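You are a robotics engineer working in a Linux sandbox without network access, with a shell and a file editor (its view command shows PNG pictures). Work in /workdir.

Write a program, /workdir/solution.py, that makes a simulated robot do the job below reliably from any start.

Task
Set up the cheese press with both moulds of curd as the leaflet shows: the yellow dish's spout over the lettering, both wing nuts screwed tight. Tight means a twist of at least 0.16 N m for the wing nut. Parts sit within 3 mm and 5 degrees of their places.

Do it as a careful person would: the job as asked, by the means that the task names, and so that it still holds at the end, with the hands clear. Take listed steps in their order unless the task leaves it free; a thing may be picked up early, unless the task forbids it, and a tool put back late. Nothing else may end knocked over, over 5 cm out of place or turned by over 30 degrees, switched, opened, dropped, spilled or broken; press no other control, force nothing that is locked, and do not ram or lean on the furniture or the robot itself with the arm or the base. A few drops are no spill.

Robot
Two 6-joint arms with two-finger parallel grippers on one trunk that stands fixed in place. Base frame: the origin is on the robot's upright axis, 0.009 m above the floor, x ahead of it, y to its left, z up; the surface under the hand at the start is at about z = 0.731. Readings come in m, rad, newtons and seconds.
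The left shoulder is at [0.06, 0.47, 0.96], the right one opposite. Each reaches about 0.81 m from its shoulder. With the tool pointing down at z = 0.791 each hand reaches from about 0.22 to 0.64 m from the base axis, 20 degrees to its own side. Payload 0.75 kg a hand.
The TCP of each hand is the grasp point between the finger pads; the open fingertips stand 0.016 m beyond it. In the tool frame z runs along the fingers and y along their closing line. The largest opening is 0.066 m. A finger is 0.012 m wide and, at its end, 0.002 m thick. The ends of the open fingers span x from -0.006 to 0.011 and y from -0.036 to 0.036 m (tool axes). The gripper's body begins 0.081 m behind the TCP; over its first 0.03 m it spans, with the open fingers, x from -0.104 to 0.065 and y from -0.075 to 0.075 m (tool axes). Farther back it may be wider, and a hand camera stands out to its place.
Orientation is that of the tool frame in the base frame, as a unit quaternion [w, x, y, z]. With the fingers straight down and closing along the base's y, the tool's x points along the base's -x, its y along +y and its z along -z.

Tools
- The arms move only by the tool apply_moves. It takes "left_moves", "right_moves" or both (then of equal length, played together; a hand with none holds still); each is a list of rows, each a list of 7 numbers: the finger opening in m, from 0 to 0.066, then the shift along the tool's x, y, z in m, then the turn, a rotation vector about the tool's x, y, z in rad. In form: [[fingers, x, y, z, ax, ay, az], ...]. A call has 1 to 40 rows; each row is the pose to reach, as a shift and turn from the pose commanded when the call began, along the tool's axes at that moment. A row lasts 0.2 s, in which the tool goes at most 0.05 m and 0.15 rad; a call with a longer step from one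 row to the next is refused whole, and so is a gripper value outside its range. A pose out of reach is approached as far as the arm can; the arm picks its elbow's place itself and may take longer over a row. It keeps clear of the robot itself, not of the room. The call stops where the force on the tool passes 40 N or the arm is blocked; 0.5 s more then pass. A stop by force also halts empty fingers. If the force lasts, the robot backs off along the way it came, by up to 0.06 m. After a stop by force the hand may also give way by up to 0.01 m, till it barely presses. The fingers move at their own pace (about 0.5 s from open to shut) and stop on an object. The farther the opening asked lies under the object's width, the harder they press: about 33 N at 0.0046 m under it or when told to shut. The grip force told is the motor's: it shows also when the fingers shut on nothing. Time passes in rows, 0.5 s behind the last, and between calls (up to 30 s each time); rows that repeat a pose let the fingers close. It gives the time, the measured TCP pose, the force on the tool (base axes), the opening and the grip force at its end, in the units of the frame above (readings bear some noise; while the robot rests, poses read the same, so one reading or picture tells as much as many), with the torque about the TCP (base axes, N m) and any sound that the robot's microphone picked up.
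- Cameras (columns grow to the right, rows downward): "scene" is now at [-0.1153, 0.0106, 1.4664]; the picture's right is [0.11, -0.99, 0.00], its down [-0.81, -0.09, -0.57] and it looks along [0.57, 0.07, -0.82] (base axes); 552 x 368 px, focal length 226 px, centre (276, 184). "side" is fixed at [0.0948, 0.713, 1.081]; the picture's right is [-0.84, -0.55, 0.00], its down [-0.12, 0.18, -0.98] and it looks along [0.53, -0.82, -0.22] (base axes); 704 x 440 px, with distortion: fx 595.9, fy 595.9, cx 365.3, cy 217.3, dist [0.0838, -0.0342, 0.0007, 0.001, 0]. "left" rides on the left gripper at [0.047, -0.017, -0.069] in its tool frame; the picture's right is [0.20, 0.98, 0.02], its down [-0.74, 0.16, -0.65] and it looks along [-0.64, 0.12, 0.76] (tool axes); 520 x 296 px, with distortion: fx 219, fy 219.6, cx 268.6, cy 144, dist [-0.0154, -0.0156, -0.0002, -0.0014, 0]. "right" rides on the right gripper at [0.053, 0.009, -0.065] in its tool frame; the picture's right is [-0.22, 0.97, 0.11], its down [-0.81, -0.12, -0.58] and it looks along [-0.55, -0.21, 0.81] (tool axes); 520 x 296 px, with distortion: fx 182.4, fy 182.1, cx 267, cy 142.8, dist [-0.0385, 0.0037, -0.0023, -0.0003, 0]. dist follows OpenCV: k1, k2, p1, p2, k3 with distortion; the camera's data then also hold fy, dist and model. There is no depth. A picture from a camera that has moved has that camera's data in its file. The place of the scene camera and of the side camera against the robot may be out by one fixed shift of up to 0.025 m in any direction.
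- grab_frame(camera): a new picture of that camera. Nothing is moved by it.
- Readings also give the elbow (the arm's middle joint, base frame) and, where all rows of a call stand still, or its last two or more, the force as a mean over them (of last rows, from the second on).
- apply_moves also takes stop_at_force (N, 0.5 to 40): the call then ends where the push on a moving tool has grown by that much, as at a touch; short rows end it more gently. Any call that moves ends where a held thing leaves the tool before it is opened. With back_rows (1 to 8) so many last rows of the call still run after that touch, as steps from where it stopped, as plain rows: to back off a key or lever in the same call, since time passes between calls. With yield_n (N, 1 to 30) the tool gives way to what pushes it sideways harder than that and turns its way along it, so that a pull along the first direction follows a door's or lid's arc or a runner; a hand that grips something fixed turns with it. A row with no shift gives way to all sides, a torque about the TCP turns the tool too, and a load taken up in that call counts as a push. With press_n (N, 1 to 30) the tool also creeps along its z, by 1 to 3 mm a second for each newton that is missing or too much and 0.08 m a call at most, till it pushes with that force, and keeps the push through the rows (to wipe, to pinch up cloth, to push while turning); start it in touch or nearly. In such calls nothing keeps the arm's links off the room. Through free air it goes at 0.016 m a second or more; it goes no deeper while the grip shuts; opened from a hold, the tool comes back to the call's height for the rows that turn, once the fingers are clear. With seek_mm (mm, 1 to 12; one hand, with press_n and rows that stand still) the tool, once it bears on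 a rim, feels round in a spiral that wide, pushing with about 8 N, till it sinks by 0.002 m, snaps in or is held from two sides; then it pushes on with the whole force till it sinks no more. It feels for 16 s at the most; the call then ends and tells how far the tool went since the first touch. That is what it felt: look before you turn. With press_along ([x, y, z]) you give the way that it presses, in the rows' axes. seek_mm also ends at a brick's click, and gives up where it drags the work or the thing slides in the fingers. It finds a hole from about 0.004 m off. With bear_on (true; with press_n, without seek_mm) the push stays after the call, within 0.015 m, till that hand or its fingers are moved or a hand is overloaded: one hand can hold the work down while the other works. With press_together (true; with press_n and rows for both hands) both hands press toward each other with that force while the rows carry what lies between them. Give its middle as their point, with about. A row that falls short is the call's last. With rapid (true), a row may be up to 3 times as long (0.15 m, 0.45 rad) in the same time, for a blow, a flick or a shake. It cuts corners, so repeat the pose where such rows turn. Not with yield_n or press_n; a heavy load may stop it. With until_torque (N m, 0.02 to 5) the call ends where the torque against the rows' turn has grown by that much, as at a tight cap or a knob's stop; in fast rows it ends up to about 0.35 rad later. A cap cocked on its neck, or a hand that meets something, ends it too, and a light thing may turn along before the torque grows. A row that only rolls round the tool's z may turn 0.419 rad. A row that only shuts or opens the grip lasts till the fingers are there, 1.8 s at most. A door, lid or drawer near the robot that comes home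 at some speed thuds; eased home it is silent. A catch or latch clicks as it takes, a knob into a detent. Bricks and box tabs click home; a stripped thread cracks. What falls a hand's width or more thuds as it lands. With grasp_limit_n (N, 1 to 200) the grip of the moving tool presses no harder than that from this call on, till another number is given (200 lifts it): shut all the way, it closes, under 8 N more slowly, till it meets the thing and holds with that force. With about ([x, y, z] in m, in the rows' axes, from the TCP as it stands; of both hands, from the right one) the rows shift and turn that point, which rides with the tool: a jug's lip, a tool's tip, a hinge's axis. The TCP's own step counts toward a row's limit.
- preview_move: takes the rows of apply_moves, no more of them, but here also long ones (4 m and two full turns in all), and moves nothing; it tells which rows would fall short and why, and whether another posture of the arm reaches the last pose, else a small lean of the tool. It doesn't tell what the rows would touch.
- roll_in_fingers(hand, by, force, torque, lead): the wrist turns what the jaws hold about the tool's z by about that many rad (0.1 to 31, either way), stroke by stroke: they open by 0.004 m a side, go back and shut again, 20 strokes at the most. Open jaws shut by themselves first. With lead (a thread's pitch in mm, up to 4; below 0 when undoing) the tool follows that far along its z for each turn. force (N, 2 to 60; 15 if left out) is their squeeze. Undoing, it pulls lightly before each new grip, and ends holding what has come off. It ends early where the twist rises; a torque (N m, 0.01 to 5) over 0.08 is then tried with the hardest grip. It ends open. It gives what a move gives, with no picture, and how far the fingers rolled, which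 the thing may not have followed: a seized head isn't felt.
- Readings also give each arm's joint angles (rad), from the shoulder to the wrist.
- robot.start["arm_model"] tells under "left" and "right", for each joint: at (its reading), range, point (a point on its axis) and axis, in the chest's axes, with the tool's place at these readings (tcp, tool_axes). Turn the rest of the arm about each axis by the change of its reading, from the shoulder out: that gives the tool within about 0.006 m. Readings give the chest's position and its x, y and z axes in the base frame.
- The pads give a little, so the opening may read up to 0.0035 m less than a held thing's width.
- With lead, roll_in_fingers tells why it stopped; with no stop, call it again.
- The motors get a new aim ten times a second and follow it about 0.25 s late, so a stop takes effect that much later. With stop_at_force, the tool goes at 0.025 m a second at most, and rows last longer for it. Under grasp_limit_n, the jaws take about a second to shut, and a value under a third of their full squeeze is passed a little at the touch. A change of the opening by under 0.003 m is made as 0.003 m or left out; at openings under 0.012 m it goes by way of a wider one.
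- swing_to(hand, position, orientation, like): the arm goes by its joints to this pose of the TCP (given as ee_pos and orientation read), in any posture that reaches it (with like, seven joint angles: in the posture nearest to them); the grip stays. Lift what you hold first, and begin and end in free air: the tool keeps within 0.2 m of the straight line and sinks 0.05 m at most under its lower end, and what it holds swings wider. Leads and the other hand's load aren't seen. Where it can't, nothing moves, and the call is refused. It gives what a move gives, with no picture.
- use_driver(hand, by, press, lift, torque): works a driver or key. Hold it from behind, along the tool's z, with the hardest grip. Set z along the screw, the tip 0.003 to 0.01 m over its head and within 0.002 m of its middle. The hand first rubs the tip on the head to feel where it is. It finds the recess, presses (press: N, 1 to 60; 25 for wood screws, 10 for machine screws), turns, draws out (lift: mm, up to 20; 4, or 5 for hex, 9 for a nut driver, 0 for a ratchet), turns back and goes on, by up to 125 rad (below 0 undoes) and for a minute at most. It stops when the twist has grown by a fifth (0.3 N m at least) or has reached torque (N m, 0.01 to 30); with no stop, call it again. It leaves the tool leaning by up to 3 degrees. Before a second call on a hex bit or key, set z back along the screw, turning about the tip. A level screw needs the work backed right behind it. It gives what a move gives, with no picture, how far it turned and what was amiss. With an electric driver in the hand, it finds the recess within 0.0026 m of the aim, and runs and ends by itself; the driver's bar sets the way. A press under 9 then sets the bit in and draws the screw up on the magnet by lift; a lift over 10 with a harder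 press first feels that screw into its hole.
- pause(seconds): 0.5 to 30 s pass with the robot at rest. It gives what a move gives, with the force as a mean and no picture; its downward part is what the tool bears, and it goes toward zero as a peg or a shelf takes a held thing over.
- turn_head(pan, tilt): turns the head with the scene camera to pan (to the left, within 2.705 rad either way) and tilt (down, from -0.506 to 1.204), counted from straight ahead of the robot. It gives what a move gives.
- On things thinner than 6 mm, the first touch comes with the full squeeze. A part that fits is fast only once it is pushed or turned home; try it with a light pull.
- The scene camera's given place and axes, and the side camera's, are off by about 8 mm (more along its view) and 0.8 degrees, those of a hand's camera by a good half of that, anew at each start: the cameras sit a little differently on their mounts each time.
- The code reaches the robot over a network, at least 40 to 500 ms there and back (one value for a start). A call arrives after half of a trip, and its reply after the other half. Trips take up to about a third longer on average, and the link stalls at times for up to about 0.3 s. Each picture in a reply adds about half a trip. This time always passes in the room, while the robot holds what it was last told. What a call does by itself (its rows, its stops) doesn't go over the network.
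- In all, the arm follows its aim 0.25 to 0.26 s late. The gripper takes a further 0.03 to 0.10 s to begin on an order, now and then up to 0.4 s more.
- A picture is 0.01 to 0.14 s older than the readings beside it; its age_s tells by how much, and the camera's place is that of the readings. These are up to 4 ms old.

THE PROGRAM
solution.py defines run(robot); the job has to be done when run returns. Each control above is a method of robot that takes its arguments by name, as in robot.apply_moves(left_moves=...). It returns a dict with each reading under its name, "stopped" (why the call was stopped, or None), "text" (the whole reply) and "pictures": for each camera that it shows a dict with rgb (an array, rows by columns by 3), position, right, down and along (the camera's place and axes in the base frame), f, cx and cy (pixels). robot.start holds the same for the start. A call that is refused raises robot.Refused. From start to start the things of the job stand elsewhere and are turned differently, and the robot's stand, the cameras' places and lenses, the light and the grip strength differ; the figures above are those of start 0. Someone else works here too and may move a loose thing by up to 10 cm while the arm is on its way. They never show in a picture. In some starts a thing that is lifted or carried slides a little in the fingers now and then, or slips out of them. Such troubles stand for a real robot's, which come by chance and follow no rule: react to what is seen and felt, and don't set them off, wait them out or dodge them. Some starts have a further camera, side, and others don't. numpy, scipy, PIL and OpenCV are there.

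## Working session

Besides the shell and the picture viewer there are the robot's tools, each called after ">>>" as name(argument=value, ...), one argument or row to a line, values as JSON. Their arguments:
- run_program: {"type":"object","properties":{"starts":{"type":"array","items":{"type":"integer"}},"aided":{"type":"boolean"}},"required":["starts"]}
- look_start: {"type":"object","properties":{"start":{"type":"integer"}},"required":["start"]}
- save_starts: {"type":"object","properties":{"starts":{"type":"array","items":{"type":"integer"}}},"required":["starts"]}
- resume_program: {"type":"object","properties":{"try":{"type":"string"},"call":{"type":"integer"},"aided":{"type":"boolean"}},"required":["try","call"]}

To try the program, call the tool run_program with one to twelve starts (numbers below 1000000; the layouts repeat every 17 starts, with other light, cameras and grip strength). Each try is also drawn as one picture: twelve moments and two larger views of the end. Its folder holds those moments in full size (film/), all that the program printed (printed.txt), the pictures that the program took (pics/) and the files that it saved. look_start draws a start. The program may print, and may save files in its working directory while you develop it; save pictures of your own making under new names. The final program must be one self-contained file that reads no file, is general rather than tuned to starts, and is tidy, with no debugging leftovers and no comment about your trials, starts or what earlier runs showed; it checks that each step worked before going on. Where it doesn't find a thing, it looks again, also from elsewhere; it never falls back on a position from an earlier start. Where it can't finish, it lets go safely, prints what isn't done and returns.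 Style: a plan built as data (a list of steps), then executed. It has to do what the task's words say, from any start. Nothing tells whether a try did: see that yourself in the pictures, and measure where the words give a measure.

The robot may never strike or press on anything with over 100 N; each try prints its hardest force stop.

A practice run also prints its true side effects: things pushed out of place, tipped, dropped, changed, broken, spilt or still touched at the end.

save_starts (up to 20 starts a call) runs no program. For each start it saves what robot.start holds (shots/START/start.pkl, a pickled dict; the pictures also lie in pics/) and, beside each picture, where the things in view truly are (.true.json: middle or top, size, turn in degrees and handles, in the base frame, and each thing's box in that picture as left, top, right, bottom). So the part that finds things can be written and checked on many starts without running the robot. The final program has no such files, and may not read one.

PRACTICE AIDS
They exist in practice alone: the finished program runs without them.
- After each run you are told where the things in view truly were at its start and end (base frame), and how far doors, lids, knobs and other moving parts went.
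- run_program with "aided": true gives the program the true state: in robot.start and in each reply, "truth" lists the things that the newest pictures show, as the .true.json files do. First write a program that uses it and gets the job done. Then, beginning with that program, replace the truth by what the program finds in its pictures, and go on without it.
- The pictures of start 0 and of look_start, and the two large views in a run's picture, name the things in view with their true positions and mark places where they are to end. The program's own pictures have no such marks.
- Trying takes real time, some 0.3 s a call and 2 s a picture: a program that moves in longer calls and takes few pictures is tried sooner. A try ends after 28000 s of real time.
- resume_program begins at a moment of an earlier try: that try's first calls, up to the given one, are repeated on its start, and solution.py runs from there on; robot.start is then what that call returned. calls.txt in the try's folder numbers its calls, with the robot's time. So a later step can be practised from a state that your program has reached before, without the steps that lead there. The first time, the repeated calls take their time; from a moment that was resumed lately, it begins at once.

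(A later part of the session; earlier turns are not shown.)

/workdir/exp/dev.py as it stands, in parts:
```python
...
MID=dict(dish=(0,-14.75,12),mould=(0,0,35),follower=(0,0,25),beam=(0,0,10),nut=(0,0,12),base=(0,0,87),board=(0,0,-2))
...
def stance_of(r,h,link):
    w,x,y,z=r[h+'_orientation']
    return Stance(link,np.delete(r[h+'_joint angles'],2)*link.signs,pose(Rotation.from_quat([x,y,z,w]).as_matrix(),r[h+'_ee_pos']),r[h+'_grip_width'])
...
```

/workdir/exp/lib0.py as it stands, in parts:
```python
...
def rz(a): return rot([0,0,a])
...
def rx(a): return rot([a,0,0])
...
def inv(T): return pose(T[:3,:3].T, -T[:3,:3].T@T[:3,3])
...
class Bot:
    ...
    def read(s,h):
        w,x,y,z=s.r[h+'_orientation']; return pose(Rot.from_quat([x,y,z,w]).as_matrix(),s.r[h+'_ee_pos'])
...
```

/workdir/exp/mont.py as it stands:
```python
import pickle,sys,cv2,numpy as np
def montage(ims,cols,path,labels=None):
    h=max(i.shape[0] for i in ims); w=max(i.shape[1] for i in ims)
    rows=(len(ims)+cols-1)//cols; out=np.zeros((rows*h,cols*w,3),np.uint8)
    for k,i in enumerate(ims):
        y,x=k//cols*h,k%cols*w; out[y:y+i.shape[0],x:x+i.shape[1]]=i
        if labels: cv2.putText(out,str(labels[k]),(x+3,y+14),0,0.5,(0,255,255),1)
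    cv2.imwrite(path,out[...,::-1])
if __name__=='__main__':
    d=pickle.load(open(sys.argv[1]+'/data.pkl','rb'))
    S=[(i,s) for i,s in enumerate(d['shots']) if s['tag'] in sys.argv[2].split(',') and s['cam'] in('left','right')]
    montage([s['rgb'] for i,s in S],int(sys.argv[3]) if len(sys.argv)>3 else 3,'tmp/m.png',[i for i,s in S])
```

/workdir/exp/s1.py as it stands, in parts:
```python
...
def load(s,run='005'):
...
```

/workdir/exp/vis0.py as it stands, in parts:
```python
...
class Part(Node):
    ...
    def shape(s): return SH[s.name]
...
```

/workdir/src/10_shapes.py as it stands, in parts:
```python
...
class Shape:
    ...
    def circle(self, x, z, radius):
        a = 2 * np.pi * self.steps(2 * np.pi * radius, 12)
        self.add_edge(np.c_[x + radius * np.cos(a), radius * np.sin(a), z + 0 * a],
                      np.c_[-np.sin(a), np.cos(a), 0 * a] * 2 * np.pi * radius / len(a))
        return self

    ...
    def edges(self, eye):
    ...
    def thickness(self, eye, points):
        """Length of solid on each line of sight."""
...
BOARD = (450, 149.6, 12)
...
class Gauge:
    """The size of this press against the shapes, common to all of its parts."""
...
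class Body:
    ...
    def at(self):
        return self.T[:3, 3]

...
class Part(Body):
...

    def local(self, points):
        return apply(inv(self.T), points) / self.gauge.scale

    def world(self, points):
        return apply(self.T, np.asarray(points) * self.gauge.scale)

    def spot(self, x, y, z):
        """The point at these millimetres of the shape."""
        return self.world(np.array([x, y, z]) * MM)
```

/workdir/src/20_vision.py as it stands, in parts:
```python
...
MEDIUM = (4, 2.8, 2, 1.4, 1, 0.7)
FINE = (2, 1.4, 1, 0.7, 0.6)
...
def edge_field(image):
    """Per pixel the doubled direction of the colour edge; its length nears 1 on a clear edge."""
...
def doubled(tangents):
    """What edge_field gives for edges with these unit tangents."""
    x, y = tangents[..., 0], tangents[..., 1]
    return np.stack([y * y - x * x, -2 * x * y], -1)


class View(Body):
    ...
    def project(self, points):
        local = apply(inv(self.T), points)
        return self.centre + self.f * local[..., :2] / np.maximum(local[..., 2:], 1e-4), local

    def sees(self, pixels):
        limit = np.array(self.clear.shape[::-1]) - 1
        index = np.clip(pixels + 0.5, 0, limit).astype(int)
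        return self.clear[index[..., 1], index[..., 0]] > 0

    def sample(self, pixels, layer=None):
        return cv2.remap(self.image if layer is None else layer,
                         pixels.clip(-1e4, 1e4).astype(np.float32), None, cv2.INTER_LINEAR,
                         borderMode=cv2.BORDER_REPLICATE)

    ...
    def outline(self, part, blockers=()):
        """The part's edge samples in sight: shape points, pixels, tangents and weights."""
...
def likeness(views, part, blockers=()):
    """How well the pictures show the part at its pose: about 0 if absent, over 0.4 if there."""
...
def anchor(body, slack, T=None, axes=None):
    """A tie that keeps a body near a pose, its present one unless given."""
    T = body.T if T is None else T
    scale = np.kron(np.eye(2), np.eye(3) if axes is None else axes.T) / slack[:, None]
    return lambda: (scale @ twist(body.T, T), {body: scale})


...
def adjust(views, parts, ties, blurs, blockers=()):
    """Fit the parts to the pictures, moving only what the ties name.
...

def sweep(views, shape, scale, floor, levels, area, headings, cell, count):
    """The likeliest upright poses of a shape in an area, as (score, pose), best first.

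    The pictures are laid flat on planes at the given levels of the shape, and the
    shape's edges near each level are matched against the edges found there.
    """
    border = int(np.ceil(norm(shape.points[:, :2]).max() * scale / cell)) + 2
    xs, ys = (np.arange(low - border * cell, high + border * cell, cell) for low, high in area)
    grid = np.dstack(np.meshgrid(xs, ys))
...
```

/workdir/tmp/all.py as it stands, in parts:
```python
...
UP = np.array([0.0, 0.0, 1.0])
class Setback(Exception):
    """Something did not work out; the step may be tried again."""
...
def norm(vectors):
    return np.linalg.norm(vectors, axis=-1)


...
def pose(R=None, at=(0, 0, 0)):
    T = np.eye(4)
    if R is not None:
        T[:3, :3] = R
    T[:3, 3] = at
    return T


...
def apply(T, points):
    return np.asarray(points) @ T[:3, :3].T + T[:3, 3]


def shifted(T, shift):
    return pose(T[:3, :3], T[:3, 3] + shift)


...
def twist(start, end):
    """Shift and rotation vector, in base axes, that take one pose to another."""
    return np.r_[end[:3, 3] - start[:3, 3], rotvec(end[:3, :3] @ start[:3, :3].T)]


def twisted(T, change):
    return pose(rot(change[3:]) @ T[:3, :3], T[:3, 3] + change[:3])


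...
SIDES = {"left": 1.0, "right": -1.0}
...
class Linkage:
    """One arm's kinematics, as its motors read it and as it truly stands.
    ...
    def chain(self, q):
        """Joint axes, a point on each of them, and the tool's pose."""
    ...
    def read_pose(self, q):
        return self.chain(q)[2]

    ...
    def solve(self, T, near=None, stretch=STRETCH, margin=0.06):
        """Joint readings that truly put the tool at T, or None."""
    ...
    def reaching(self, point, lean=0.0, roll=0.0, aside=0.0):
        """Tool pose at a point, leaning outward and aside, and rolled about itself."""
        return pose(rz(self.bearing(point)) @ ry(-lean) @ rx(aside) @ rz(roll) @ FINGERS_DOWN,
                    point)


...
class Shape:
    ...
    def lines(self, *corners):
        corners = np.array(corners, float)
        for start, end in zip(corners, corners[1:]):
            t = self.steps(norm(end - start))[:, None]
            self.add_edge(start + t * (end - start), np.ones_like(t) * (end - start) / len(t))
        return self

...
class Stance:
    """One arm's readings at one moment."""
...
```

View /workdir/tmp/m.png

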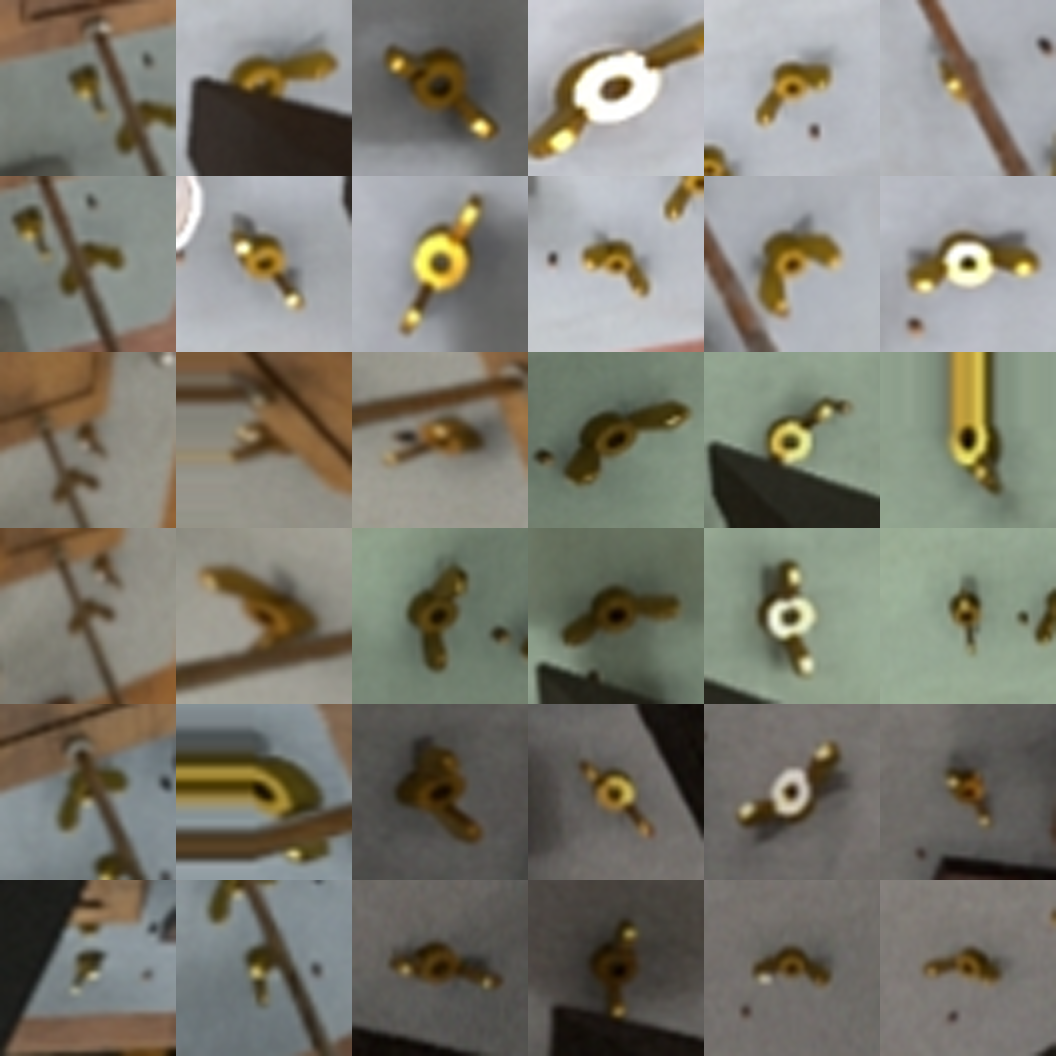

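```bash
cd /workdir && python - <<'E'
s=open('src/20_vision.py').read()
i=s.index('def sweep(')
s=s[:i]+'''class Sweep:
    """Looks for shapes in an area by laying the pictures flat on planes over the floor."""

    LAYER = 6 * MM

    def __init__(self, views, area, floor, cell):
        self.views, self.cell, self.fields = views, cell, {}
        grid = np.dstack(np.meshgrid(*(np.arange(low, high, cell) for low, high in area)))
        self.ground = np.dstack([grid, floor(grid)])

    def field(self, layer):
        """The edges on which the pictures agree at one height."""
        if layer not in self.fields:
            plane = self.ground + UP * layer * self.LAYER
            total, cover = np.zeros_like(plane[..., :2]), 0.3
            for view in self.views:
                pixels, local = view.project(plane)
                sharpness = view.f * self.cell * (view.at[2] - plane[..., 2]) / (local ** 2).sum(2)
                weight = (view.sees(pixels) * (local[..., 2] > 0.02) * sharpness.clip(0, 1))
                if weight.any():
                    total += weight[..., None] * edge_field(view.sample(pixels))
                    cover = cover + weight[..., None]
            self.fields[layer] = cv2.GaussianBlur((total / cover).astype(np.float32), (0, 0), 0.9)
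        return self.fields[layer]

    def scores(self, part):
        """How well the part, as seen from above, matches at each place."""
        eye = part.local(UP)
        points, tangents = part.shape.edges(eye)
        tangents = (tangents @ part.T[:3, :3].T)[:, :2]
        lengths = norm(tangents) * (part.shape.thickness(eye, points) < MM)
        marks = doubled(tangents / (norm(tangents)[:, None] + 1e-9)) * lengths[:, None]
        x, y, layers = (part.world(points) / [self.cell, self.cell, self.LAYER]).round().T.astype(int)
        border, total = max(np.abs(x).max(), np.abs(y).max()), 0
        for layer in np.unique(layers[lengths > MM / 2]):
            template = np.zeros((2 * border + 1, 2 * border + 1, 2), np.float32)
            np.add.at(template, (y + border, x + border), marks * (layers == layer)[:, None])
            padded = cv2.copyMakeBorder(self.field(layer), *[border] * 4, cv2.BORDER_CONSTANT)
            total = total + cv2.matchTemplate(padded, template, cv2.TM_CCORR)
        return total / lengths.sum()

    def candidates(self, parts, count):
        """Of parts posed over the origin, copies at the likeliest places, best first."""
        scores = np.array([self.scores(part) for part in parts])
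        best, which = scores.max(0), scores.argmax(0)
        ridge = 0
        for angle in np.arange(0, np.pi, 4 * DEG):
            step = (rz(angle)[:2, 0] * 0.03 / self.cell).round().astype(int)
            ridge = np.maximum(ridge, np.minimum(np.roll(best, step, (0, 1)),
                                                 np.roll(best, -step, (0, 1))))
        best -= 0.8 * ridge
        for _ in range(count):
            row, column = np.unravel_index(best.argmax(), best.shape)
            cv2.circle(best, (int(column), int(row)), round(0.02 / self.cell), -1.0, -1)
            part = parts[which[row, column]]
            yield part.posed(shifted(part.T, self.ground[row, column]))
'''
open('src/20_vision.py','w').write(s+'\n\n')
s=open('src/10_shapes.py').read()
s=s.replace('''    def local(self, points):
        return apply(inv(self.T), points) / self.gauge.scale
''','''    def posed(self, T):
        return Part(self.kind, T, self.gauge)

    def local(self, points):
        return apply(inv(self.T), points) / self.gauge.scale
''')
open('src/10_shapes.py','w').write(s)
E
cat > exp/s4.py <<'E'
from s1 import *
RESTS={'dish':[(0,0,360,6)],'beam':[(0,0,180,2)],'mould':[(0,0,1,1),(20,2,360,45)],'follower':[(0,0,1,1),(21,2,360,45)],'nut':[(0,0,180,12)]}
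def floor_of(board):
    def f(xy):
        l=np.abs(board.local(np.dstack([xy,0*xy[...,0]]))[...,:2])-np.array(BOARD[:2])*MM
        return board.at[2]-BOARD[2]*MM*np.clip(l.max(-1)/.04+.5,0,1)
    return f
if __name__=='__main__':
  for s in(0,1,2,4,5,9,10,15,16):
    L,sv,V,tp,Tb,Ta,sc=pickle.load(open(f'/workdir/tmp/cal{s}.pkl','rb')); g=Gauge(sc); board=Part('board',Tb,g); base=Part('base',Ta,g)
    C=base.T@inv([T for k,T,t in tp if k=='base'][0])
    area=[(board.at[0]-.28,board.at[0]+.24),(board.at[1]-.56,board.at[1]+.56)]
    print('start',s); sw=Sweep([sv]+V,area,floor_of(board),.0025)
    for kind in RESTS:
        t0=time.time(); P=[Part(kind,pose(rz(a*DEG)@rx(t*DEG),(0,0,z*MM)),g) for t,z,per,st in RESTS[kind] for a in np.arange(0,per,st)]
        R=[]
        for p in sw.candidates(P,6 if kind in('nut','follower') else 4):
            W=[v for v in [sv]+V if len(v.outline(p)[0])>8]
            adjust(W,[p],[anchor(p,np.array([.02,.02,.008,.2,.2,.3]))],FINE if kind=='nut' else MEDIUM,[base]); R.append((likeness(W,p,[base]),p))
        def err(p): return min((round(1e3*norm(p.spot(*MID[kind])-apply(C,t['centre']))),t['tilt']) for k,T,t in tp if k==kind)
        print('  ',kind,round(time.time()-t0,1),' '.join(f'[{a:.2f} e{err(p)[0]}]' for a,p in R))
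E
cd exp && python s4.py
```

```text
start 0
   dish 3.0 [0.76 e2] [0.76 e2] [0.47 e14] [0.26 e85]
   beam 1.3 [0.85 e2] [0.46 e300] [0.85 e210] [0.37 e208]
   mould 3.9 [0.67 e2] [0.66 e2] [0.67 e2] [0.66 e3]
   follower 0.8 [0.79 e1] [0.66 e3] [0.27 e369] [0.23 e292] [0.24 e290] [0.29 e325]
   nut 0.7 [0.32 e474] [0.54 e1] [0.63 e2] [0.35 e519] [0.21 e515] [0.35 e467]
start 1
   dish 3.2 [0.75 e2] [0.75 e2] [0.28 e43] [0.27 e40]
   beam 1.5 [0.88 e2] [0.88 e2] [0.37 e261] [0.74 e7]
   mould 4.1 [0.70 e2] [0.71 e1] [0.71 e2] [0.71 e1]
   follower 0.9 [0.70 e0] [0.60 e1] [0.25 e280] [0.22 e323] [0.27 e448] [0.28 e192]
   nut 0.8 [0.63 e1] [0.38 e419] [0.25 e468] [0.29 e510] [0.28 e503] [0.53 e1]
start 2
   dish 3.2 [0.74 e3] [0.74 e3] [0.28 e66] [0.25 e36]
   beam 1.5 [0.77 e2] [0.48 e248] [0.83 e215] [0.42 e289]
   mould 3.6 [0.65 e2] [0.53 e11] [0.55 e13] [0.66 e4]
   follower 0.8 [0.80 e2] [0.70 e3] [0.80 e2] [0.29 e237] [0.26 e108] [0.20 e196]
   nut 0.8 [0.55 e2] [0.30 e531] [0.22 e662] [0.32 e587] [0.34 e535] [0.36 e611]
start 4
   dish 3.2 [0.76 e2] [0.30 e39] [0.76 e2] [0.27 e64]
   beam 1.8 [0.83 e2] [0.46 e83] [0.69 e16] [0.55 e55]
   mould 3.5 [0.66 e1] [0.67 e1] [0.66 e1] [0.64 e1]
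   follower 1.0 [0.72 e1] [0.71 e2] [0.21 e132] [0.72 e1] [0.26 e198] [0.20 e318]
   nut 0.8 [0.59 e2] [0.54 e2] [0.28 e565] [0.33 e533] [0.29 e491] [0.35 e505]
start 5
   dish 3.2 [0.74 e1] [0.74 e1] [0.35 e61] [0.30 e80]
   beam 1.5 [0.86 e1] [0.76 e4] [0.87 e1] [0.46 e78]
   mould 3.8 [0.66 e2] [0.66 e2] [0.67 e2] [0.61 e1]
   follower 0.9 [0.64 e1] [0.75 e2] [0.26 e243] [0.24 e350] [0.21 e202] [0.75 e2]
   nut 0.8 [0.54 e1] [0.25 e430] [0.34 e448] [0.57 e1] [0.33 e567] [0.33 e481]
start 9
   dish 3.0 [0.75 e2] [0.75 e2] [0.34 e45] [0.33 e42]
   beam 1.4 [0.77 e2] [0.56 e251] [0.21 e204] [0.50 e210]
   mould 3.8 [0.64 e1] [0.63 e1] [0.69 e2] [0.64 e1]
   follower 0.9 [0.81 e3] [0.80 e2] [0.28 e442] [0.20 e447] [0.29 e306] [0.27 e285]
   nut 0.7 [0.49 e2] [0.50 e4] [0.37 e556] [0.27 e553] [0.32 e511] [0.25 e478]
start 10
   dish 3.0 [0.76 e3] [0.76 e3] [0.35 e64] [0.33 e37]
   beam 1.5 [0.85 e2] [0.37 e229] [0.85 e3] [0.59 e46]
   mould 3.7 [0.67 e3] [0.66 e1] [0.66 e1] [0.65 e1]
   follower 0.8 [0.74 e2] [0.68 e4] [0.20 e153] [0.21 e498] [0.27 e221] [0.16 e173]
   nut 0.7 [0.34 e497] [0.62 e2] [0.28 e454] [0.27 e431] [0.50 e4] [0.35 e331]
start 15
   dish 3.0 [0.75 e2] [0.75 e2] [0.31 e63] [0.29 e66]
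   beam 1.4 [0.81 e2] [0.42 e373] [0.81 e2] [0.78 e263]
   mould 4.0 [0.68 e1] [0.69 e1] [0.69 e1] [0.65 e3]
   follower 1.0 [0.82 e1] [0.60 e2] [0.27 e232] [0.29 e316] [0.82 e1] [0.23 e154]
   nut 0.8 [0.60 e1] [0.42 e481] [0.31 e537] [0.27 e464] [0.37 e501] [0.52 e175]
start 16
   dish 3.0 [0.76 e1] [0.74 e2] [0.40 e63] [0.27 e89]
   beam 1.5 [0.83 e0] [0.66 e15] [0.67 e23] [0.51 e77]
   mould 3.8 [0.62 e1] [0.63 e1] [0.67 e1] [0.61 e1]
   follower 0.9 [0.70 e1] [0.73 e0] [0.22 e467] [0.72 e0] [0.23 e128] [0.34 e211]
   nut 0.7 [0.30 e572] [0.58 e1] [0.30 e552] [0.48 e0] [0.32 e588] [0.37 e457]
```

```bash
cd /workdir && cat > exp/k3.py <<'E'
from dev import *
for run in sorted(glob.glob('/workdir/runs/00[345]*/data.pkl')):
    log=pickle.load(open(run,'rb'))['log']
    for h in SIDES:
        L=Linkage(h); rows=[]; prev=None
        for l in log:
            st=stance_of(l['r'],h,L); c=L.solve(l['cmd'][h],stretch=.605,margin=-.1); q=st.q
            if c is None: continue
            if prev is not None and np.abs(c-prev[0]).max()>.001 and not l['r']['stopped']:
                ax,pts,T=L.chain(q); com=(pts[3]+T[:3,3])/2
                g=np.array([np.cross(com-p,-UP)@a for a,p in zip(ax,pts)])
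                rows.append((c-q,np.sign(q-prev[1])*(np.abs(q-prev[1])>.01),g))
            prev=(c,q)
        if len(rows)<8: continue
        E,D,G=map(np.array,zip(*rows[1:])); out=''
        for j in range(6):
            m=D[:,j]!=0
            A=np.c_[D[m,j],G[m,j]]; x=np.linalg.lstsq(np.r_[A,[[0,.003]]],np.r_[E[m,j],0],rcond=None)[0]; out+=f' | {x[0]*1e3:4.1f} {x[1]*1e3:4.0f} s{(E[m,j]-A@x).std()*1e3:3.1f}'
        print(run.split('/')[3][:12].ljust(12),h[0],len(rows),out)
E
cd exp && python k3.py 2>/dev/null
```

```text
003_start13  l 36  |  2.0    0 s2.1 | 12.4  -42 s8.6 | 10.0  -19 s2.7 | -282.6 67896 s936.5 | 37.4 1357 s100.4 | -283.9   -0 s870.0
003_start13  r 49  |  1.4    0 s6.4 | 12.3  -39 s4.7 | 10.8  -20 s3.8 | -230.3 125185 s868.8 | 37.9 1596 s77.3 | -274.2    0 s892.0
003_start6   l 32  |  1.3    0 s1.4 | 13.6  -40 s3.4 | 10.2  -20 s2.9 | -183.7 107324 s762.1 | 25.2  697 s79.2 | -210.6   -0 s766.8
003_start6   r 48  |  2.1    0 s1.8 | 11.0  -37 s7.5 |  7.8  -14 s4.6 | -258.6 153260 s881.0 | 41.1 1819 s86.4 | -275.7    0 s892.2
004_start2   r 26  |  3.5    0 s0.0 | -3.4   -0 s0.0 | 20.4    0 s0.0 | -1.0   -0 s0.0 |  4.2   94 s1.0 |  2.0    0 s0.0
005_start0   l 10  |  1.7    0 s1.6 | 14.3  -40 s3.5 | 10.1  -21 s4.2 |  4.6  -20 s0.6 |  3.6  -79 s3.2 |  3.4    0 s2.4
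005_start0   r 11  |  0.6    0 s1.6 | 12.9  -41 s4.3 |  8.9  -26 s3.3 |  1.0 -171 s1.0 |  2.8   99 s1.9 |  4.4    0 s3.2
005_start1   l 10  |  1.4    0 s1.6 | 15.2  -38 s3.4 |  9.1  -26 s4.1 |  3.1 -185 s0.3 |  2.7   16 s3.4 |  4.9    0 s2.6
005_start1   r 10  |  1.6    0 s1.9 | 10.7  -45 s3.3 |  6.5  -17 s1.8 |  2.5 -127 s0.3 |  3.9   24 s3.0 |  4.0    0 s2.3
005_start10  l 10  |  0.6    0 s2.0 | 11.5  -41 s3.0 |  6.9  -23 s1.6 |  3.5 -111 s1.1 |  2.4  -67 s1.5 |  3.5    0 s1.9
005_start10  r 11  |  0.4    0 s1.1 | 13.3  -42 s3.3 |  8.1  -20 s1.8 |  4.1  -20 s1.4 |  3.9  -24 s2.2 |  6.1   -0 s2.0
005_start15  l 10  |  0.7    0 s2.4 | 13.8  -41 s3.5 |  7.6  -20 s3.6 |  4.5  -11 s1.9 |  2.6  -44 s3.0 |  3.3   -0 s2.2
005_start15  r 11  |  0.7    0 s1.3 | 14.8  -41 s3.0 |  9.5  -23 s2.3 |  1.6 -106 s2.5 |  3.8   39 s1.2 |  4.9   -0 s2.5
005_start16  l 10  |  2.3    0 s2.2 | 15.5  -38 s2.8 |  9.3  -28 s2.9 |  4.7 -134 s1.6 |  3.8   43 s3.5 |  4.7    0 s1.9
005_start16  r 11  |  1.3    0 s1.7 | 13.8  -40 s3.6 |  8.2  -23 s3.2 |  3.1  -95 s0.2 |  5.4  -45 s1.9 |  3.0    0 s2.1
005_start2   l 9  |  1.1    0 s1.5 | 14.3  -42 s4.3 |  8.5  -19 s3.4 |  5.1   -7 s0.6 |  0.7 -130 s2.3 |  2.5   -0 s2.3
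005_start2   r 10  |  1.0    0 s0.9 | 13.0  -45 s3.3 |  7.4  -14 s3.7 |  1.0 -140 s0.5 |  3.2  -25 s2.9 |  5.4    0 s2.3
005_start4   l 10  |  1.1    0 s1.3 | 13.2  -43 s3.7 |  9.0  -23 s3.2 |  2.6  -78 s0.9 |  1.8    3 s3.7 |  2.2   -0 s2.7
005_start4   r 10  | -0.1    0 s1.4 | 13.8  -40 s3.4 |  7.3  -22 s4.6 |  1.1 -106 s1.5 |  4.0  -99 s2.9 |  3.4    0 s3.3
005_start5   l 10  |  0.7    0 s2.0 | 14.3  -39 s3.1 |  9.6  -25 s2.2 |  1.6  -77 s1.1 |  2.3   -5 s2.0 |  3.0   -0 s2.5
005_start5   r 10  |  0.9    0 s1.7 | 14.5  -43 s2.9 |  7.8  -21 s2.3 |  1.5  -67 s0.7 |  4.5   18 s2.2 |  5.5   -0 s2.3
005_start9   l 9  |  1.9    0 s1.0 | 12.5  -42 s3.2 |  6.8  -21 s3.2 |  4.0  -66 s0.7 |  4.0  -49 s4.4 |  5.4    0 s3.0
005_start9   r 10  |  1.1    0 s1.8 | 14.2  -43 s3.3 |  8.6  -19 s4.3 |  6.0  -24 s0.9 |  3.5  -68 s3.1 |  3.5    0 s1.6
```

```bash
cd /workdir && cat > src/40_arm.py <<'E'
# ----------------------------------------------------------------------- arms

class Machine:
    """The robot, with its newest readings."""

    def __init__(self, robot):
        self.robot, self.readings = robot, dict(robot.start)

    def call(self, control, **arguments):
        try:
            reply = getattr(self.robot, control)(**arguments)
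        except self.robot.Refused as refusal:
            raise Setback(f"{control} was refused: {refusal}") from refusal
        self.readings.update(reply)
        return reply

    def picture(self, camera):
        return self.call("grab_frame", camera=camera)["pictures"][camera]


class Arm:
    """Moves one soft arm to true poses, leading each joint by its friction and sag."""

    FRICTION = np.array([2, 13, 8, 3, 4, 4]) * 1e-3
    SAG = np.array([0, 41, 21, 30, 30, 0]) * 1e-3

    def __init__(self, machine, side):
        self.machine, self.side, self.linkage = machine, side, Linkage(side)
        self.command = self.stance().reading
        self.opening = OPEN
        self.sense = np.zeros(6, int)
        self.trim = np.zeros((3, 6))

    def read(self, name):
        return np.array(self.machine.readings[f"{self.side}_{name}"])

    def stance(self):
        R = Rotation.from_quat(np.roll(self.read("orientation"), -1)).as_matrix()
        return Stance(self.linkage, np.delete(self.read("joint angles"), 2) * self.linkage.signs,
                      pose(R, self.read("ee_pos")), float(self.read("grip_width")))

    @property
    def T(self):
        return self.stance().T

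    @property
    def q(self):
        stance = self.stance()
        exact = self.linkage.solve(stance.T, stance.q, stretch=0.604, margin=-0.1)
        return stance.q if exact is None else exact

    def joints(self, T, near):
        q = self.linkage.solve(T, near, stretch=0.603, margin=0.01)
        if q is None:
            raise Setback(f"out of the {self.side} arm's reach")
        return q

    def lead(self, q):
        axes, points, tool = self.linkage.chain(q)
        lever = (np.cross((points[3] + tool[:3, 3]) / 2 - points, UP) * axes).sum(1)
        return self.sense * self.FRICTION + lever * self.SAG + self.trim[self.sense, range(6)]

    def play(self, commands, **options):
        for first in range(0, len(commands), 40):
            batch = commands[first:first + 40]
            rows = [[float(self.opening), *twist(np.eye(4), inv(self.command) @ T).tolist()]
                    for T in batch]
            reply = self.machine.call("apply_moves", **{f"{self.side}_moves": rows}, **options)
            self.command = batch[-1]
            if reply["stopped"]:
                self.command = self.stance().reading
                raise Setback(f"the {self.side} arm was stopped: {reply['stopped']}")

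    def follow(self, path, free=True, rest=1):
        """Pass through joint readings, one a row. In free air the miss trims later leads."""
        commands, before = [], self.q
        for q in path:
            moving = np.abs(q - before) > 4e-4
            self.sense = np.where(moving, np.sign(q - before), self.sense).astype(int)
            before = np.where(moving, q, before)
            commands.append(self.linkage.read_pose(before + self.lead(q)))
        self.play(commands + commands[-1:] * rest)
        if free:
            self.trim[self.sense, range(6)] += before - self.q
            self.trim = self.trim.clip(-0.02, 0.02)

    def line(self, start, end, near, step):
        change = twist(start, end)
        count = int(max(norm(change[:3]) / step, norm(change[3:]) / min(0.11, 12 * step))) + 1
        path = [near]
        for share in np.arange(1, count + 1) / count:
            path.append(self.joints(twisted(start, share * change), path[-1]))
        return path[1:]

    def glide(self, *poses, step=0.015, free=True):
        """Go through poses along straight lines."""
        path = [self.q]
        for start, end in zip([self.T, *poses], poses):
            path += self.line(start, end, path[-1], step)
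        self.follow(path[1:], free)

    def swing(self, q):
        """Go by the robot's own path, which also makes its commanded pose known."""
        self.sense = np.sign(q - self.q).astype(int)
        T = self.linkage.read_pose(q + self.lead(q))
        self.machine.call("swing_to", hand=self.side, position=T[:3, 3].tolist(),
                          orientation=np.roll(Rotation.from_matrix(T[:3, :3]).as_quat(), 1).tolist(),
                          like=np.insert(q * self.linkage.signs, 2, 0).tolist())
        self.command = T

    def grip(self, opening, **options):
        self.opening = np.clip(opening, 0, OPEN)
        self.play([self.command] * 2, **options)
        return self.stance().width


E
cat > build.py <<'E'
"""build.py [extra files...]: concatenates src/*.py (+ extras, for experiments) into solution.py"""
import sys,glob
text=''.join(open(f).read().rstrip('\n')+'\n\n\n' for f in sorted(glob.glob('/workdir/src/*.py'))+sys.argv[1:]).rstrip('\n')+'\n'
compile(text,'solution.py','exec'); open('/workdir/solution.py','w').write(text); print(text.count('\n'),'lines')
E
cat > exp/e4.py <<'E'
def run(robot):
    np.set_printoptions(precision=1,suppress=True,linewidth=200)
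    m=Machine(robot); a=Arm(m,'right'); L=a.linkage; rng=np.random.default_rng(0)
    for p,lean in(((.45,-.4,.95),0),((.56,-.25,.98),0),((.66,-.3,.98),.5),((.35,-.5,.93),0)):
        T=L.reaching(np.array(p),lean); a.swing(L.solve(shifted(T,.05*UP)))
        for k in range(3):
            G=shifted(T,rng.normal(0,.002,3)*(k>0)); out=''
            for i in range(5):
                a.glide(G,step=.008); e=twist(G,a.T); out+=f' {e[:3]*1e3}'
            print(out,e[3:]/DEG)
        G=shifted(G,-.006*UP); a.glide(G,step=.002); print('  down',twist(G,a.T)[:3]*1e3,end='')
        G=shifted(G,-.006*UP); a.glide(G,step=.002); print('  down',twist(G,a.T)[:3]*1e3,a.trim[1]*1e3,a.trim[2]*1e3)
    print(m.readings['clock'])
E
python build.py exp/e4.py
```

```text
888 lines
```

>>> run_program(
  starts=[0],
)

```text
start 0: the program crashed; ended at 22 s after 18 calls; force stops 0; side effects: none; picture: runs/006_start0/film.png
truly, at the start (base frame, m): whey dish middle [0.437, 0.109, 0.752], turned -144.0 degrees; filled curd mould middle [0.558, -0.497, 0.776], turned -4.0 degrees; wooden follower middle [0.721, 0.275, 0.767], turned 86.0 degrees; filled curd mould middle [0.621, 0.184, 0.776], turned 15.0 degrees; wooden follower middle [0.47, -0.366, 0.767], turned -145.0 degrees; press beam middle [0.696, -0.257, 0.752], turned 104.0 degrees; wing nut middle [0.58, -0.372, 0.754], turned 117.0 degrees; wing nut middle [0.632, -0.436, 0.754], turned -148.0 degrees; cheese press base middle [0.559, -0.155, 0.827], turned -90.0 degrees; press parts board middle [0.598, -0.156, 0.741], turned -90.0 degrees
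truly, at the end (base frame, m): whey dish middle [0.437, 0.109, 0.752], turned -144.0 degrees; filled curd mould middle [0.558, -0.497, 0.776], turned -4.0 degrees; wooden follower middle [0.721, 0.275, 0.767], turned 86.0 degrees; filled curd mould middle [0.621, 0.184, 0.776], turned 15.0 degrees; wooden follower middle [0.47, -0.366, 0.767], turned -145.0 degrees; press beam middle [0.696, -0.257, 0.752], turned 104.0 degrees; wing nut middle [0.58, -0.372, 0.754], turned 117.0 degrees; wing nut middle [0.632, -0.436, 0.754], turned -148.0 degrees; cheese press base middle [0.559, -0.155, 0.827], turned -90.0 degrees; press parts board middle [0.598, -0.156, 0.741], turned -90.0 degrees
 [ 0.5 -1.2 -0.8] [ 0.3 -0.1 -0.6] [ 0.  -0.2 -0.9] [-0.7  0.  -0.9] [ 0.1 -0.3  1.5] [-0.   0.1 -0.2]
 [-0.3  0.8  1. ] [-0.4  0.4  0.5] [ 0.7 -0.7 -0.8] [ 1.3 -0.   2.5] [1.7 0.4 0.6] [-0.2  0.1  0.3]
 [-1.2 -0.9 -0.1] [ 0.7  0.4 -0.4] [-1.6  0.4 -2.7] [-2.   0.  -1.4] [ 1.4 -0.1  1.5] [-0.1 -0.5 -0.2]
  down [ 0.5 -0.3  1.4]  down [-0.3  0.1  0.6] [ 1.2  0.1 -3.3 -3.2 -4.7 -1.1] [1.2 1.2 3.4 5.5 6.3 9.4]
Traceback (most recent call last):
  File "solution.py", line 880, in run
    T=L.reaching(np.array(p),lean); a.swing(L.solve(shifted(T,.05*UP)))
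                                    ~~~~~~~^^^^^^^^^^^^^^^^^^^^^^^^^^^^
  File "solution.py", line 863, in swing
    self.sense = np.sign(q - self.q).astype(int)
                         ~~^~~~~~~~
TypeError: unsupported operand type(s) for -: 'NoneType' and 'float'
```

```bash
cd /workdir && cat > exp/e4.py <<'E'
def run(robot):
    import pickle
    m=Machine(robot); a=Arm(m,'right'); L=a.linkage; log=[]
    T=L.reaching(np.array((.52,-.3,.97)),.1); q0=L.solve(T); a.swing(q0); c=L.solve(a.command)
    k=np.array([1,2,1.5,1,1,1])*1e-3
    for d,n,rows in((1,22,1),(-1,30,1),(4,10,1),(-4,12,1),(4,12,5),(-4,12,5),(12,5,6),(-12,6,6)):
        for i in range(n):
            P=[L.read_pose(c+d*k*(j+1)/rows) for j in range(rows)]; c=c+d*k
            a.play(P); log.append((c-q0,a.q-q0,a.stance().q-q0))
    pickle.dump(log,open('log.pkl','wb'))
E
python build.py exp/e4.py
```

```text
885 lines
```

>>> run_program(
  starts=[0],
  aided=true,
)

```text
start 0: the program ran to its end; ended at 127 s after 110 calls; force stops 0; side effects: none; picture: runs/007_start0/film.png
truly, at the start (base frame, m): whey dish middle [0.437, 0.109, 0.752], turned -144.0 degrees; filled curd mould middle [0.558, -0.497, 0.776], turned -4.0 degrees; wooden follower middle [0.721, 0.275, 0.767], turned 86.0 degrees; filled curd mould middle [0.621, 0.184, 0.776], turned 15.0 degrees; wooden follower middle [0.47, -0.366, 0.767], turned -145.0 degrees; press beam middle [0.696, -0.257, 0.752], turned 104.0 degrees; wing nut middle [0.58, -0.372, 0.754], turned 117.0 degrees; wing nut middle [0.632, -0.436, 0.754], turned -148.0 degrees; cheese press base middle [0.559, -0.155, 0.827], turned -90.0 degrees; press parts board middle [0.598, -0.156, 0.741], turned -90.0 degrees
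truly, at the end (base frame, m): whey dish middle [0.437, 0.109, 0.752], turned -144.0 degrees; filled curd mould middle [0.558, -0.497, 0.776], turned -4.0 degrees; wooden follower middle [0.721, 0.275, 0.767], turned 86.0 degrees; filled curd mould middle [0.621, 0.184, 0.776], turned 15.0 degrees; wooden follower middle [0.47, -0.366, 0.767], turned -145.0 degrees; press beam middle [0.696, -0.257, 0.752], turned 104.0 degrees; wing nut middle [0.58, -0.372, 0.754], turned 117.0 degrees; wing nut middle [0.632, -0.436, 0.754], turned -148.0 degrees; cheese press base middle [0.559, -0.155, 0.827], turned -90.0 degrees; press parts board middle [0.598, -0.156, 0.741], turned -90.0 degrees; leaflet middle [0.87, -0.21, 0.864], turned -88.0 degrees
```

```bash
cd /workdir && python - <<'E'
import pickle,numpy as np,cv2
L=np.array(pickle.load(open('runs/007_start0/log.pkl','rb')))*1e3
im=np.full((6*150,1120,3),255,np.uint8)
for j in range(6):
    e=L[:,0,j]-L[:,1,j]; lo,hi=e.min()-1,e.max()+1; Y=lambda v:int(j*150+145-(v-lo)/(hi-lo)*140)
    for v in range(int(lo//2*2),int(hi)+1,2 if hi-lo<20 else 4): cv2.line(im,(0,Y(v)),(1120,Y(v)),(220,220,220)); cv2.putText(im,str(v),(0,Y(v)),0,.3,(0,0,0))
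    mv=np.abs(np.diff(L[:,1,j],prepend=L[0,1,j]))>.7
    for i,v in enumerate(e): cv2.circle(im,(20+i*10,Y(v)),3,(0,0,255) if mv[i] else (255,0,0),-1)
for x in np.cumsum([22,30,10,12,12,12,5]): cv2.line(im,(15+x*10,0),(15+x*10,900),(0,160,0))
cv2.imwrite('tmp/m.png',im)
E
```

```text
(no output)
```

View /workdir/tmp/m.png

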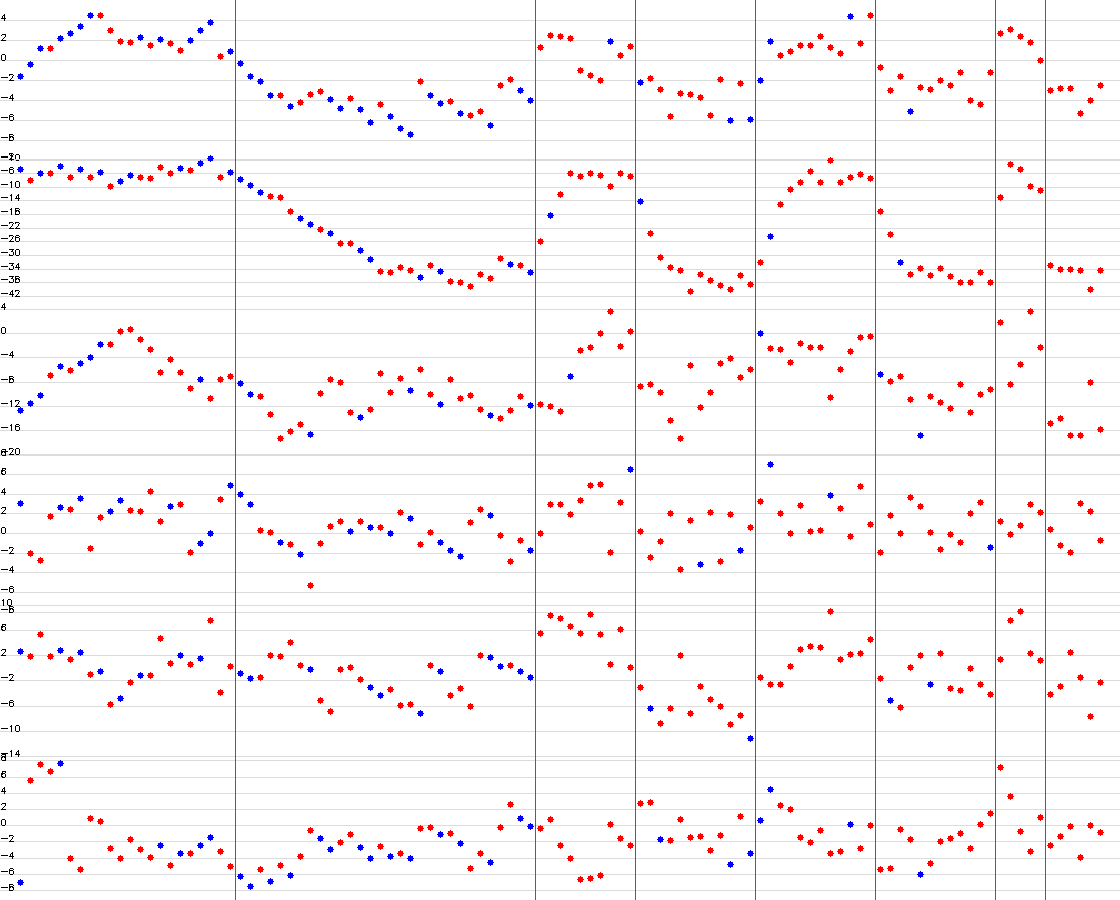

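```bash
cd /workdir && python - <<'E'
import pickle,numpy as np,cv2
np.set_printoptions(precision=1,suppress=True,linewidth=200)
L=np.array(pickle.load(open('runs/007_start0/log.pkl','rb')))*1e3
for i in range(0,52): print(L[i,0,0].round(),L[i,2]-L[0,2],(L[i,1]-L[i,2]).round())
print((L[:,1]-L[:,2]).std(0))
E
```

```text
3.0 [0. 0. 0. 0. 0. 0.] [-1. -2.  2. -1. -0.  1.]
4.0 [ -2.   6.   0.   5.   2. -10.] [ 0. -3.  2.  0. -1. -1.]
5.0 [  0.   6.   0.   5.   0. -10.] [-2. -3.  2.  2. -1. -1.]
6.0 [  0.   6.   0.   5.   2. -10.] [-1. -1.  1. -2.  1.  0.]
7.0 [ 0.  6.  0.  3.  2. -8.] [-1. -1.  1.  0.  1. -2.]
8.0 [ 0. 11.  2.  5.  7.  2.] [-1. -1.  1. -1. -1.  1.]
9.0 [ 0. 11.  0.  5.  7.  2.] [-0. -1.  3. -1. -1.  3.]
10.0 [ 0. 16.  2. 10. 11. -1.] [-0. -2.  2.  0. -1.  1.]
11.0 [ 1. 16.  2.  8. 11.  0.] [-0. -1.  1.  0. -0.  2.]
12.0 [ 3. 23.  2.  8. 18.  6.] [ 0. -2.  3.  1. -1. -0.]
13.0 [ 5. 23.  2.  8. 18.  7.] [ 0. -1.  2.  1. -1.  1.]
14.0 [ 7. 25.  2. 12. 18.  7.] [-1. -3.  3. -1. -3. -0.]
15.0 [ 7. 27.  4. 12. 18.  9.] [-0. -3.  4. -0. -3. -0.]
16.0 [ 8. 28.  9. 12. 18. 11.] [ 1. -1.  2. -1. -2. -0.]
17.0 [10. 28. 14. 14. 14. 11.] [-1. -3.  3.  1. -3. -1.]
18.0 [10. 32. 14. 15. 18. 13.] [ 0. -3.  2. -1. -1.  1.]
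19.0 [12. 32. 18. 15. 18. 14.] [ 0. -2.  2. -0. -2. -1.]
20.0 [12. 35. 19. 21. 21. 14.] [ 0. -3.  5. -0. -2.  0.]
21.0 [12. 35. 19. 21. 21. 14.] [ 0. -3.  5. -0. -2.  0.]
22.0 [12. 35. 25. 21. 16. 14.] [ 0. -2.  3. -0. -2.  0.]
23.0 [17. 42. 25. 19. 26. 16.] [-0. -2.  2. -1.  0.  1.]
24.0 [17. 42. 26. 19. 23. 16.] [ 0. -1.  2. -1. -0.  4.]
23.0 [17. 42. 26. 19. 23. 18.] [ 0. -1.  2. -1.  0.  2.]
22.0 [17. 42. 26. 19. 23. 18.] [ 1. -1.  2. -1. -0.  3.]
21.0 [17. 42. 26. 19. 21. 16.] [ 0. -1.  1.  1.  1.  1.]
20.0 [17. 42. 26. 19. 18. 16.] [ 0. -2.  2. -0. -1.  2.]
19.0 [15. 42. 26. 19. 19. 13.] [ 2. -4.  5. -0. -3.  2.]
18.0 [15. 42. 26. 19. 14. 13.] [ 2. -2.  2. -1. -1.  2.]
17.0 [15. 42. 23. 19. 16. 11.] [ 0. -2.  2. -1. -0.  1.]
16.0 [14. 42. 23. 19. 16.  7.] [-1. -2.  2.  1. -1.  1.]
15.0 [12. 41. 14. 15. 19.  7.] [ 0. -2.  3.  0.  0.  1.]
14.0 [12. 41. 11. 12. 21.  7.] [-0. -2.  2.  0. -1.  1.]
13.0 [12. 41. 11. 10. 12.  6.] [-0. -1.  1.  1.  0.  0.]
12.0 [10. 41. 11. 10. 14.  4.] [-0. -3.  5.  1. -3.  0.]
11.0 [10. 41. 11.  8. 14.  4.] [-0. -3.  4.  1. -2.  1.]
10.0 [10. 41.  9.  8. 14.  4.] [ 0. -3.  3.  0. -2.  1.]
9.0 [ 8. 41.  4.  7. 12.  2.] [-1. -1.  1.  0.  1.  1.]
8.0 [ 8. 41.  4.  7. 12.  2.] [-0. -3.  2. -0. -1.  1.]
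7.0 [ 8. 37.  0.  3. 14.  2.] [-0. -2.  3.  1. -2. -1.]
6.0 [ 8. 35.  0.  3. 12.  2.] [-1. -2.  3.  1. -1. -1.]
5.0 [ 1. 35. -3.  5. 11. -5.] [ 0. -1.  1.  0.  0.  1.]
4.0 [ 1. 32. -3.  3.  5. -5.] [ 1. -4.  4. -0. -2.  0.]
3.0 [ 1. 32. -3.  3.  5. -5.] [ 0. -4.  4. -0. -2.  0.]
2.0 [ 1. 30. -7.  1.  5. -5.] [-1. -1.  2.  2.  0. -1.]
1.0 [ 1. 30. -5.  1.  5. -5.] [-1. -3.  2.  1. -2. -1.]
-0.0 [ 0. 27. -5. -2.  5. -6.] [-0. -1. -0. -0.  0.  2.]
-1.0 [ 0. 23. -8. -5. -2. -6.] [-2. -2.  4.  1. -2. -1.]
-2.0 [ 0. 23. -8. -5. -2. -6.] [-1. -3.  3.  0. -3. -0.]
-3.0 [ -7.  14.  -8.  -2.  -2. -13.] [ 0. -2.  2. -2. -2.  1.]
-4.0 [ -7.  14. -12.  -2.  -2. -17.] [-1. -2.  3. -0. -3.  1.]
-5.0 [ -9.  11. -14.  -4.  -7. -15.] [ 1. -1.  2. -1.  2.  0.]
-6.0 [ -9.  11. -14.  -4.  -7. -17.] [ 1. -1.  2. -1.  2.  2.]
[0.7 1.  1.3 0.9 1.4 1.1]
```

```bash
cd /workdir && cat > exp/e4.py <<'E'
def run(robot):
    np.set_printoptions(precision=1,suppress=True,linewidth=200)
    m=Machine(robot); a=Arm(m,'right'); b=Arm(m,'left'); L=a.linkage; log=[]
    T=L.reaching(np.array((.52,-.3,.97)),.1); q0=L.solve(T); a.swing(q0); C=shifted(a.command,.007*UP); a.play([C]); print(m.readings['text'])
    def test(name,f,n=12):
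        E=[]
        for i in range(n):
            f(i); E.append(twist(C,a.T)*1e3)
        E=np.array(E); print(name,'mean',E.mean(0),'std',E.std(0),'dstd',np.diff(E,axis=0).std(0)); print('   y',E[:,1]); print('   rz',E[:,5])
    test('same',lambda i:a.play([C]),8)
    test('other',lambda i:b.play([shifted(b.command,.002*UP)]),5)
    test('tiny',lambda i:a.play([shifted(C,1e-5*(i%2)*UP)]))
    test('0.3mm',lambda i:a.play([shifted(C,3e-4*(i%2)*UP)]))
    test('0.3mm+rest',lambda i:a.play([shifted(C,3e-4*(i%2)*UP)]*6))
    test('out and back 20mm',lambda i:a.play([shifted(C,np.array([0,d,d])) for d in(.02,.02,.015,.01,.006,.003,0,0)]),16)
    test('decaying',lambda i:a.play([L.read_pose(L.solve(C)+d*np.array([6,20,14,8,8,8])*1e-3) for d in(1,-.9,.8,-.7,.6,-.5,.4,-.3,.2,-.1,0)]),12)
E
python build.py exp/e4.py
```

```text
891 lines
```

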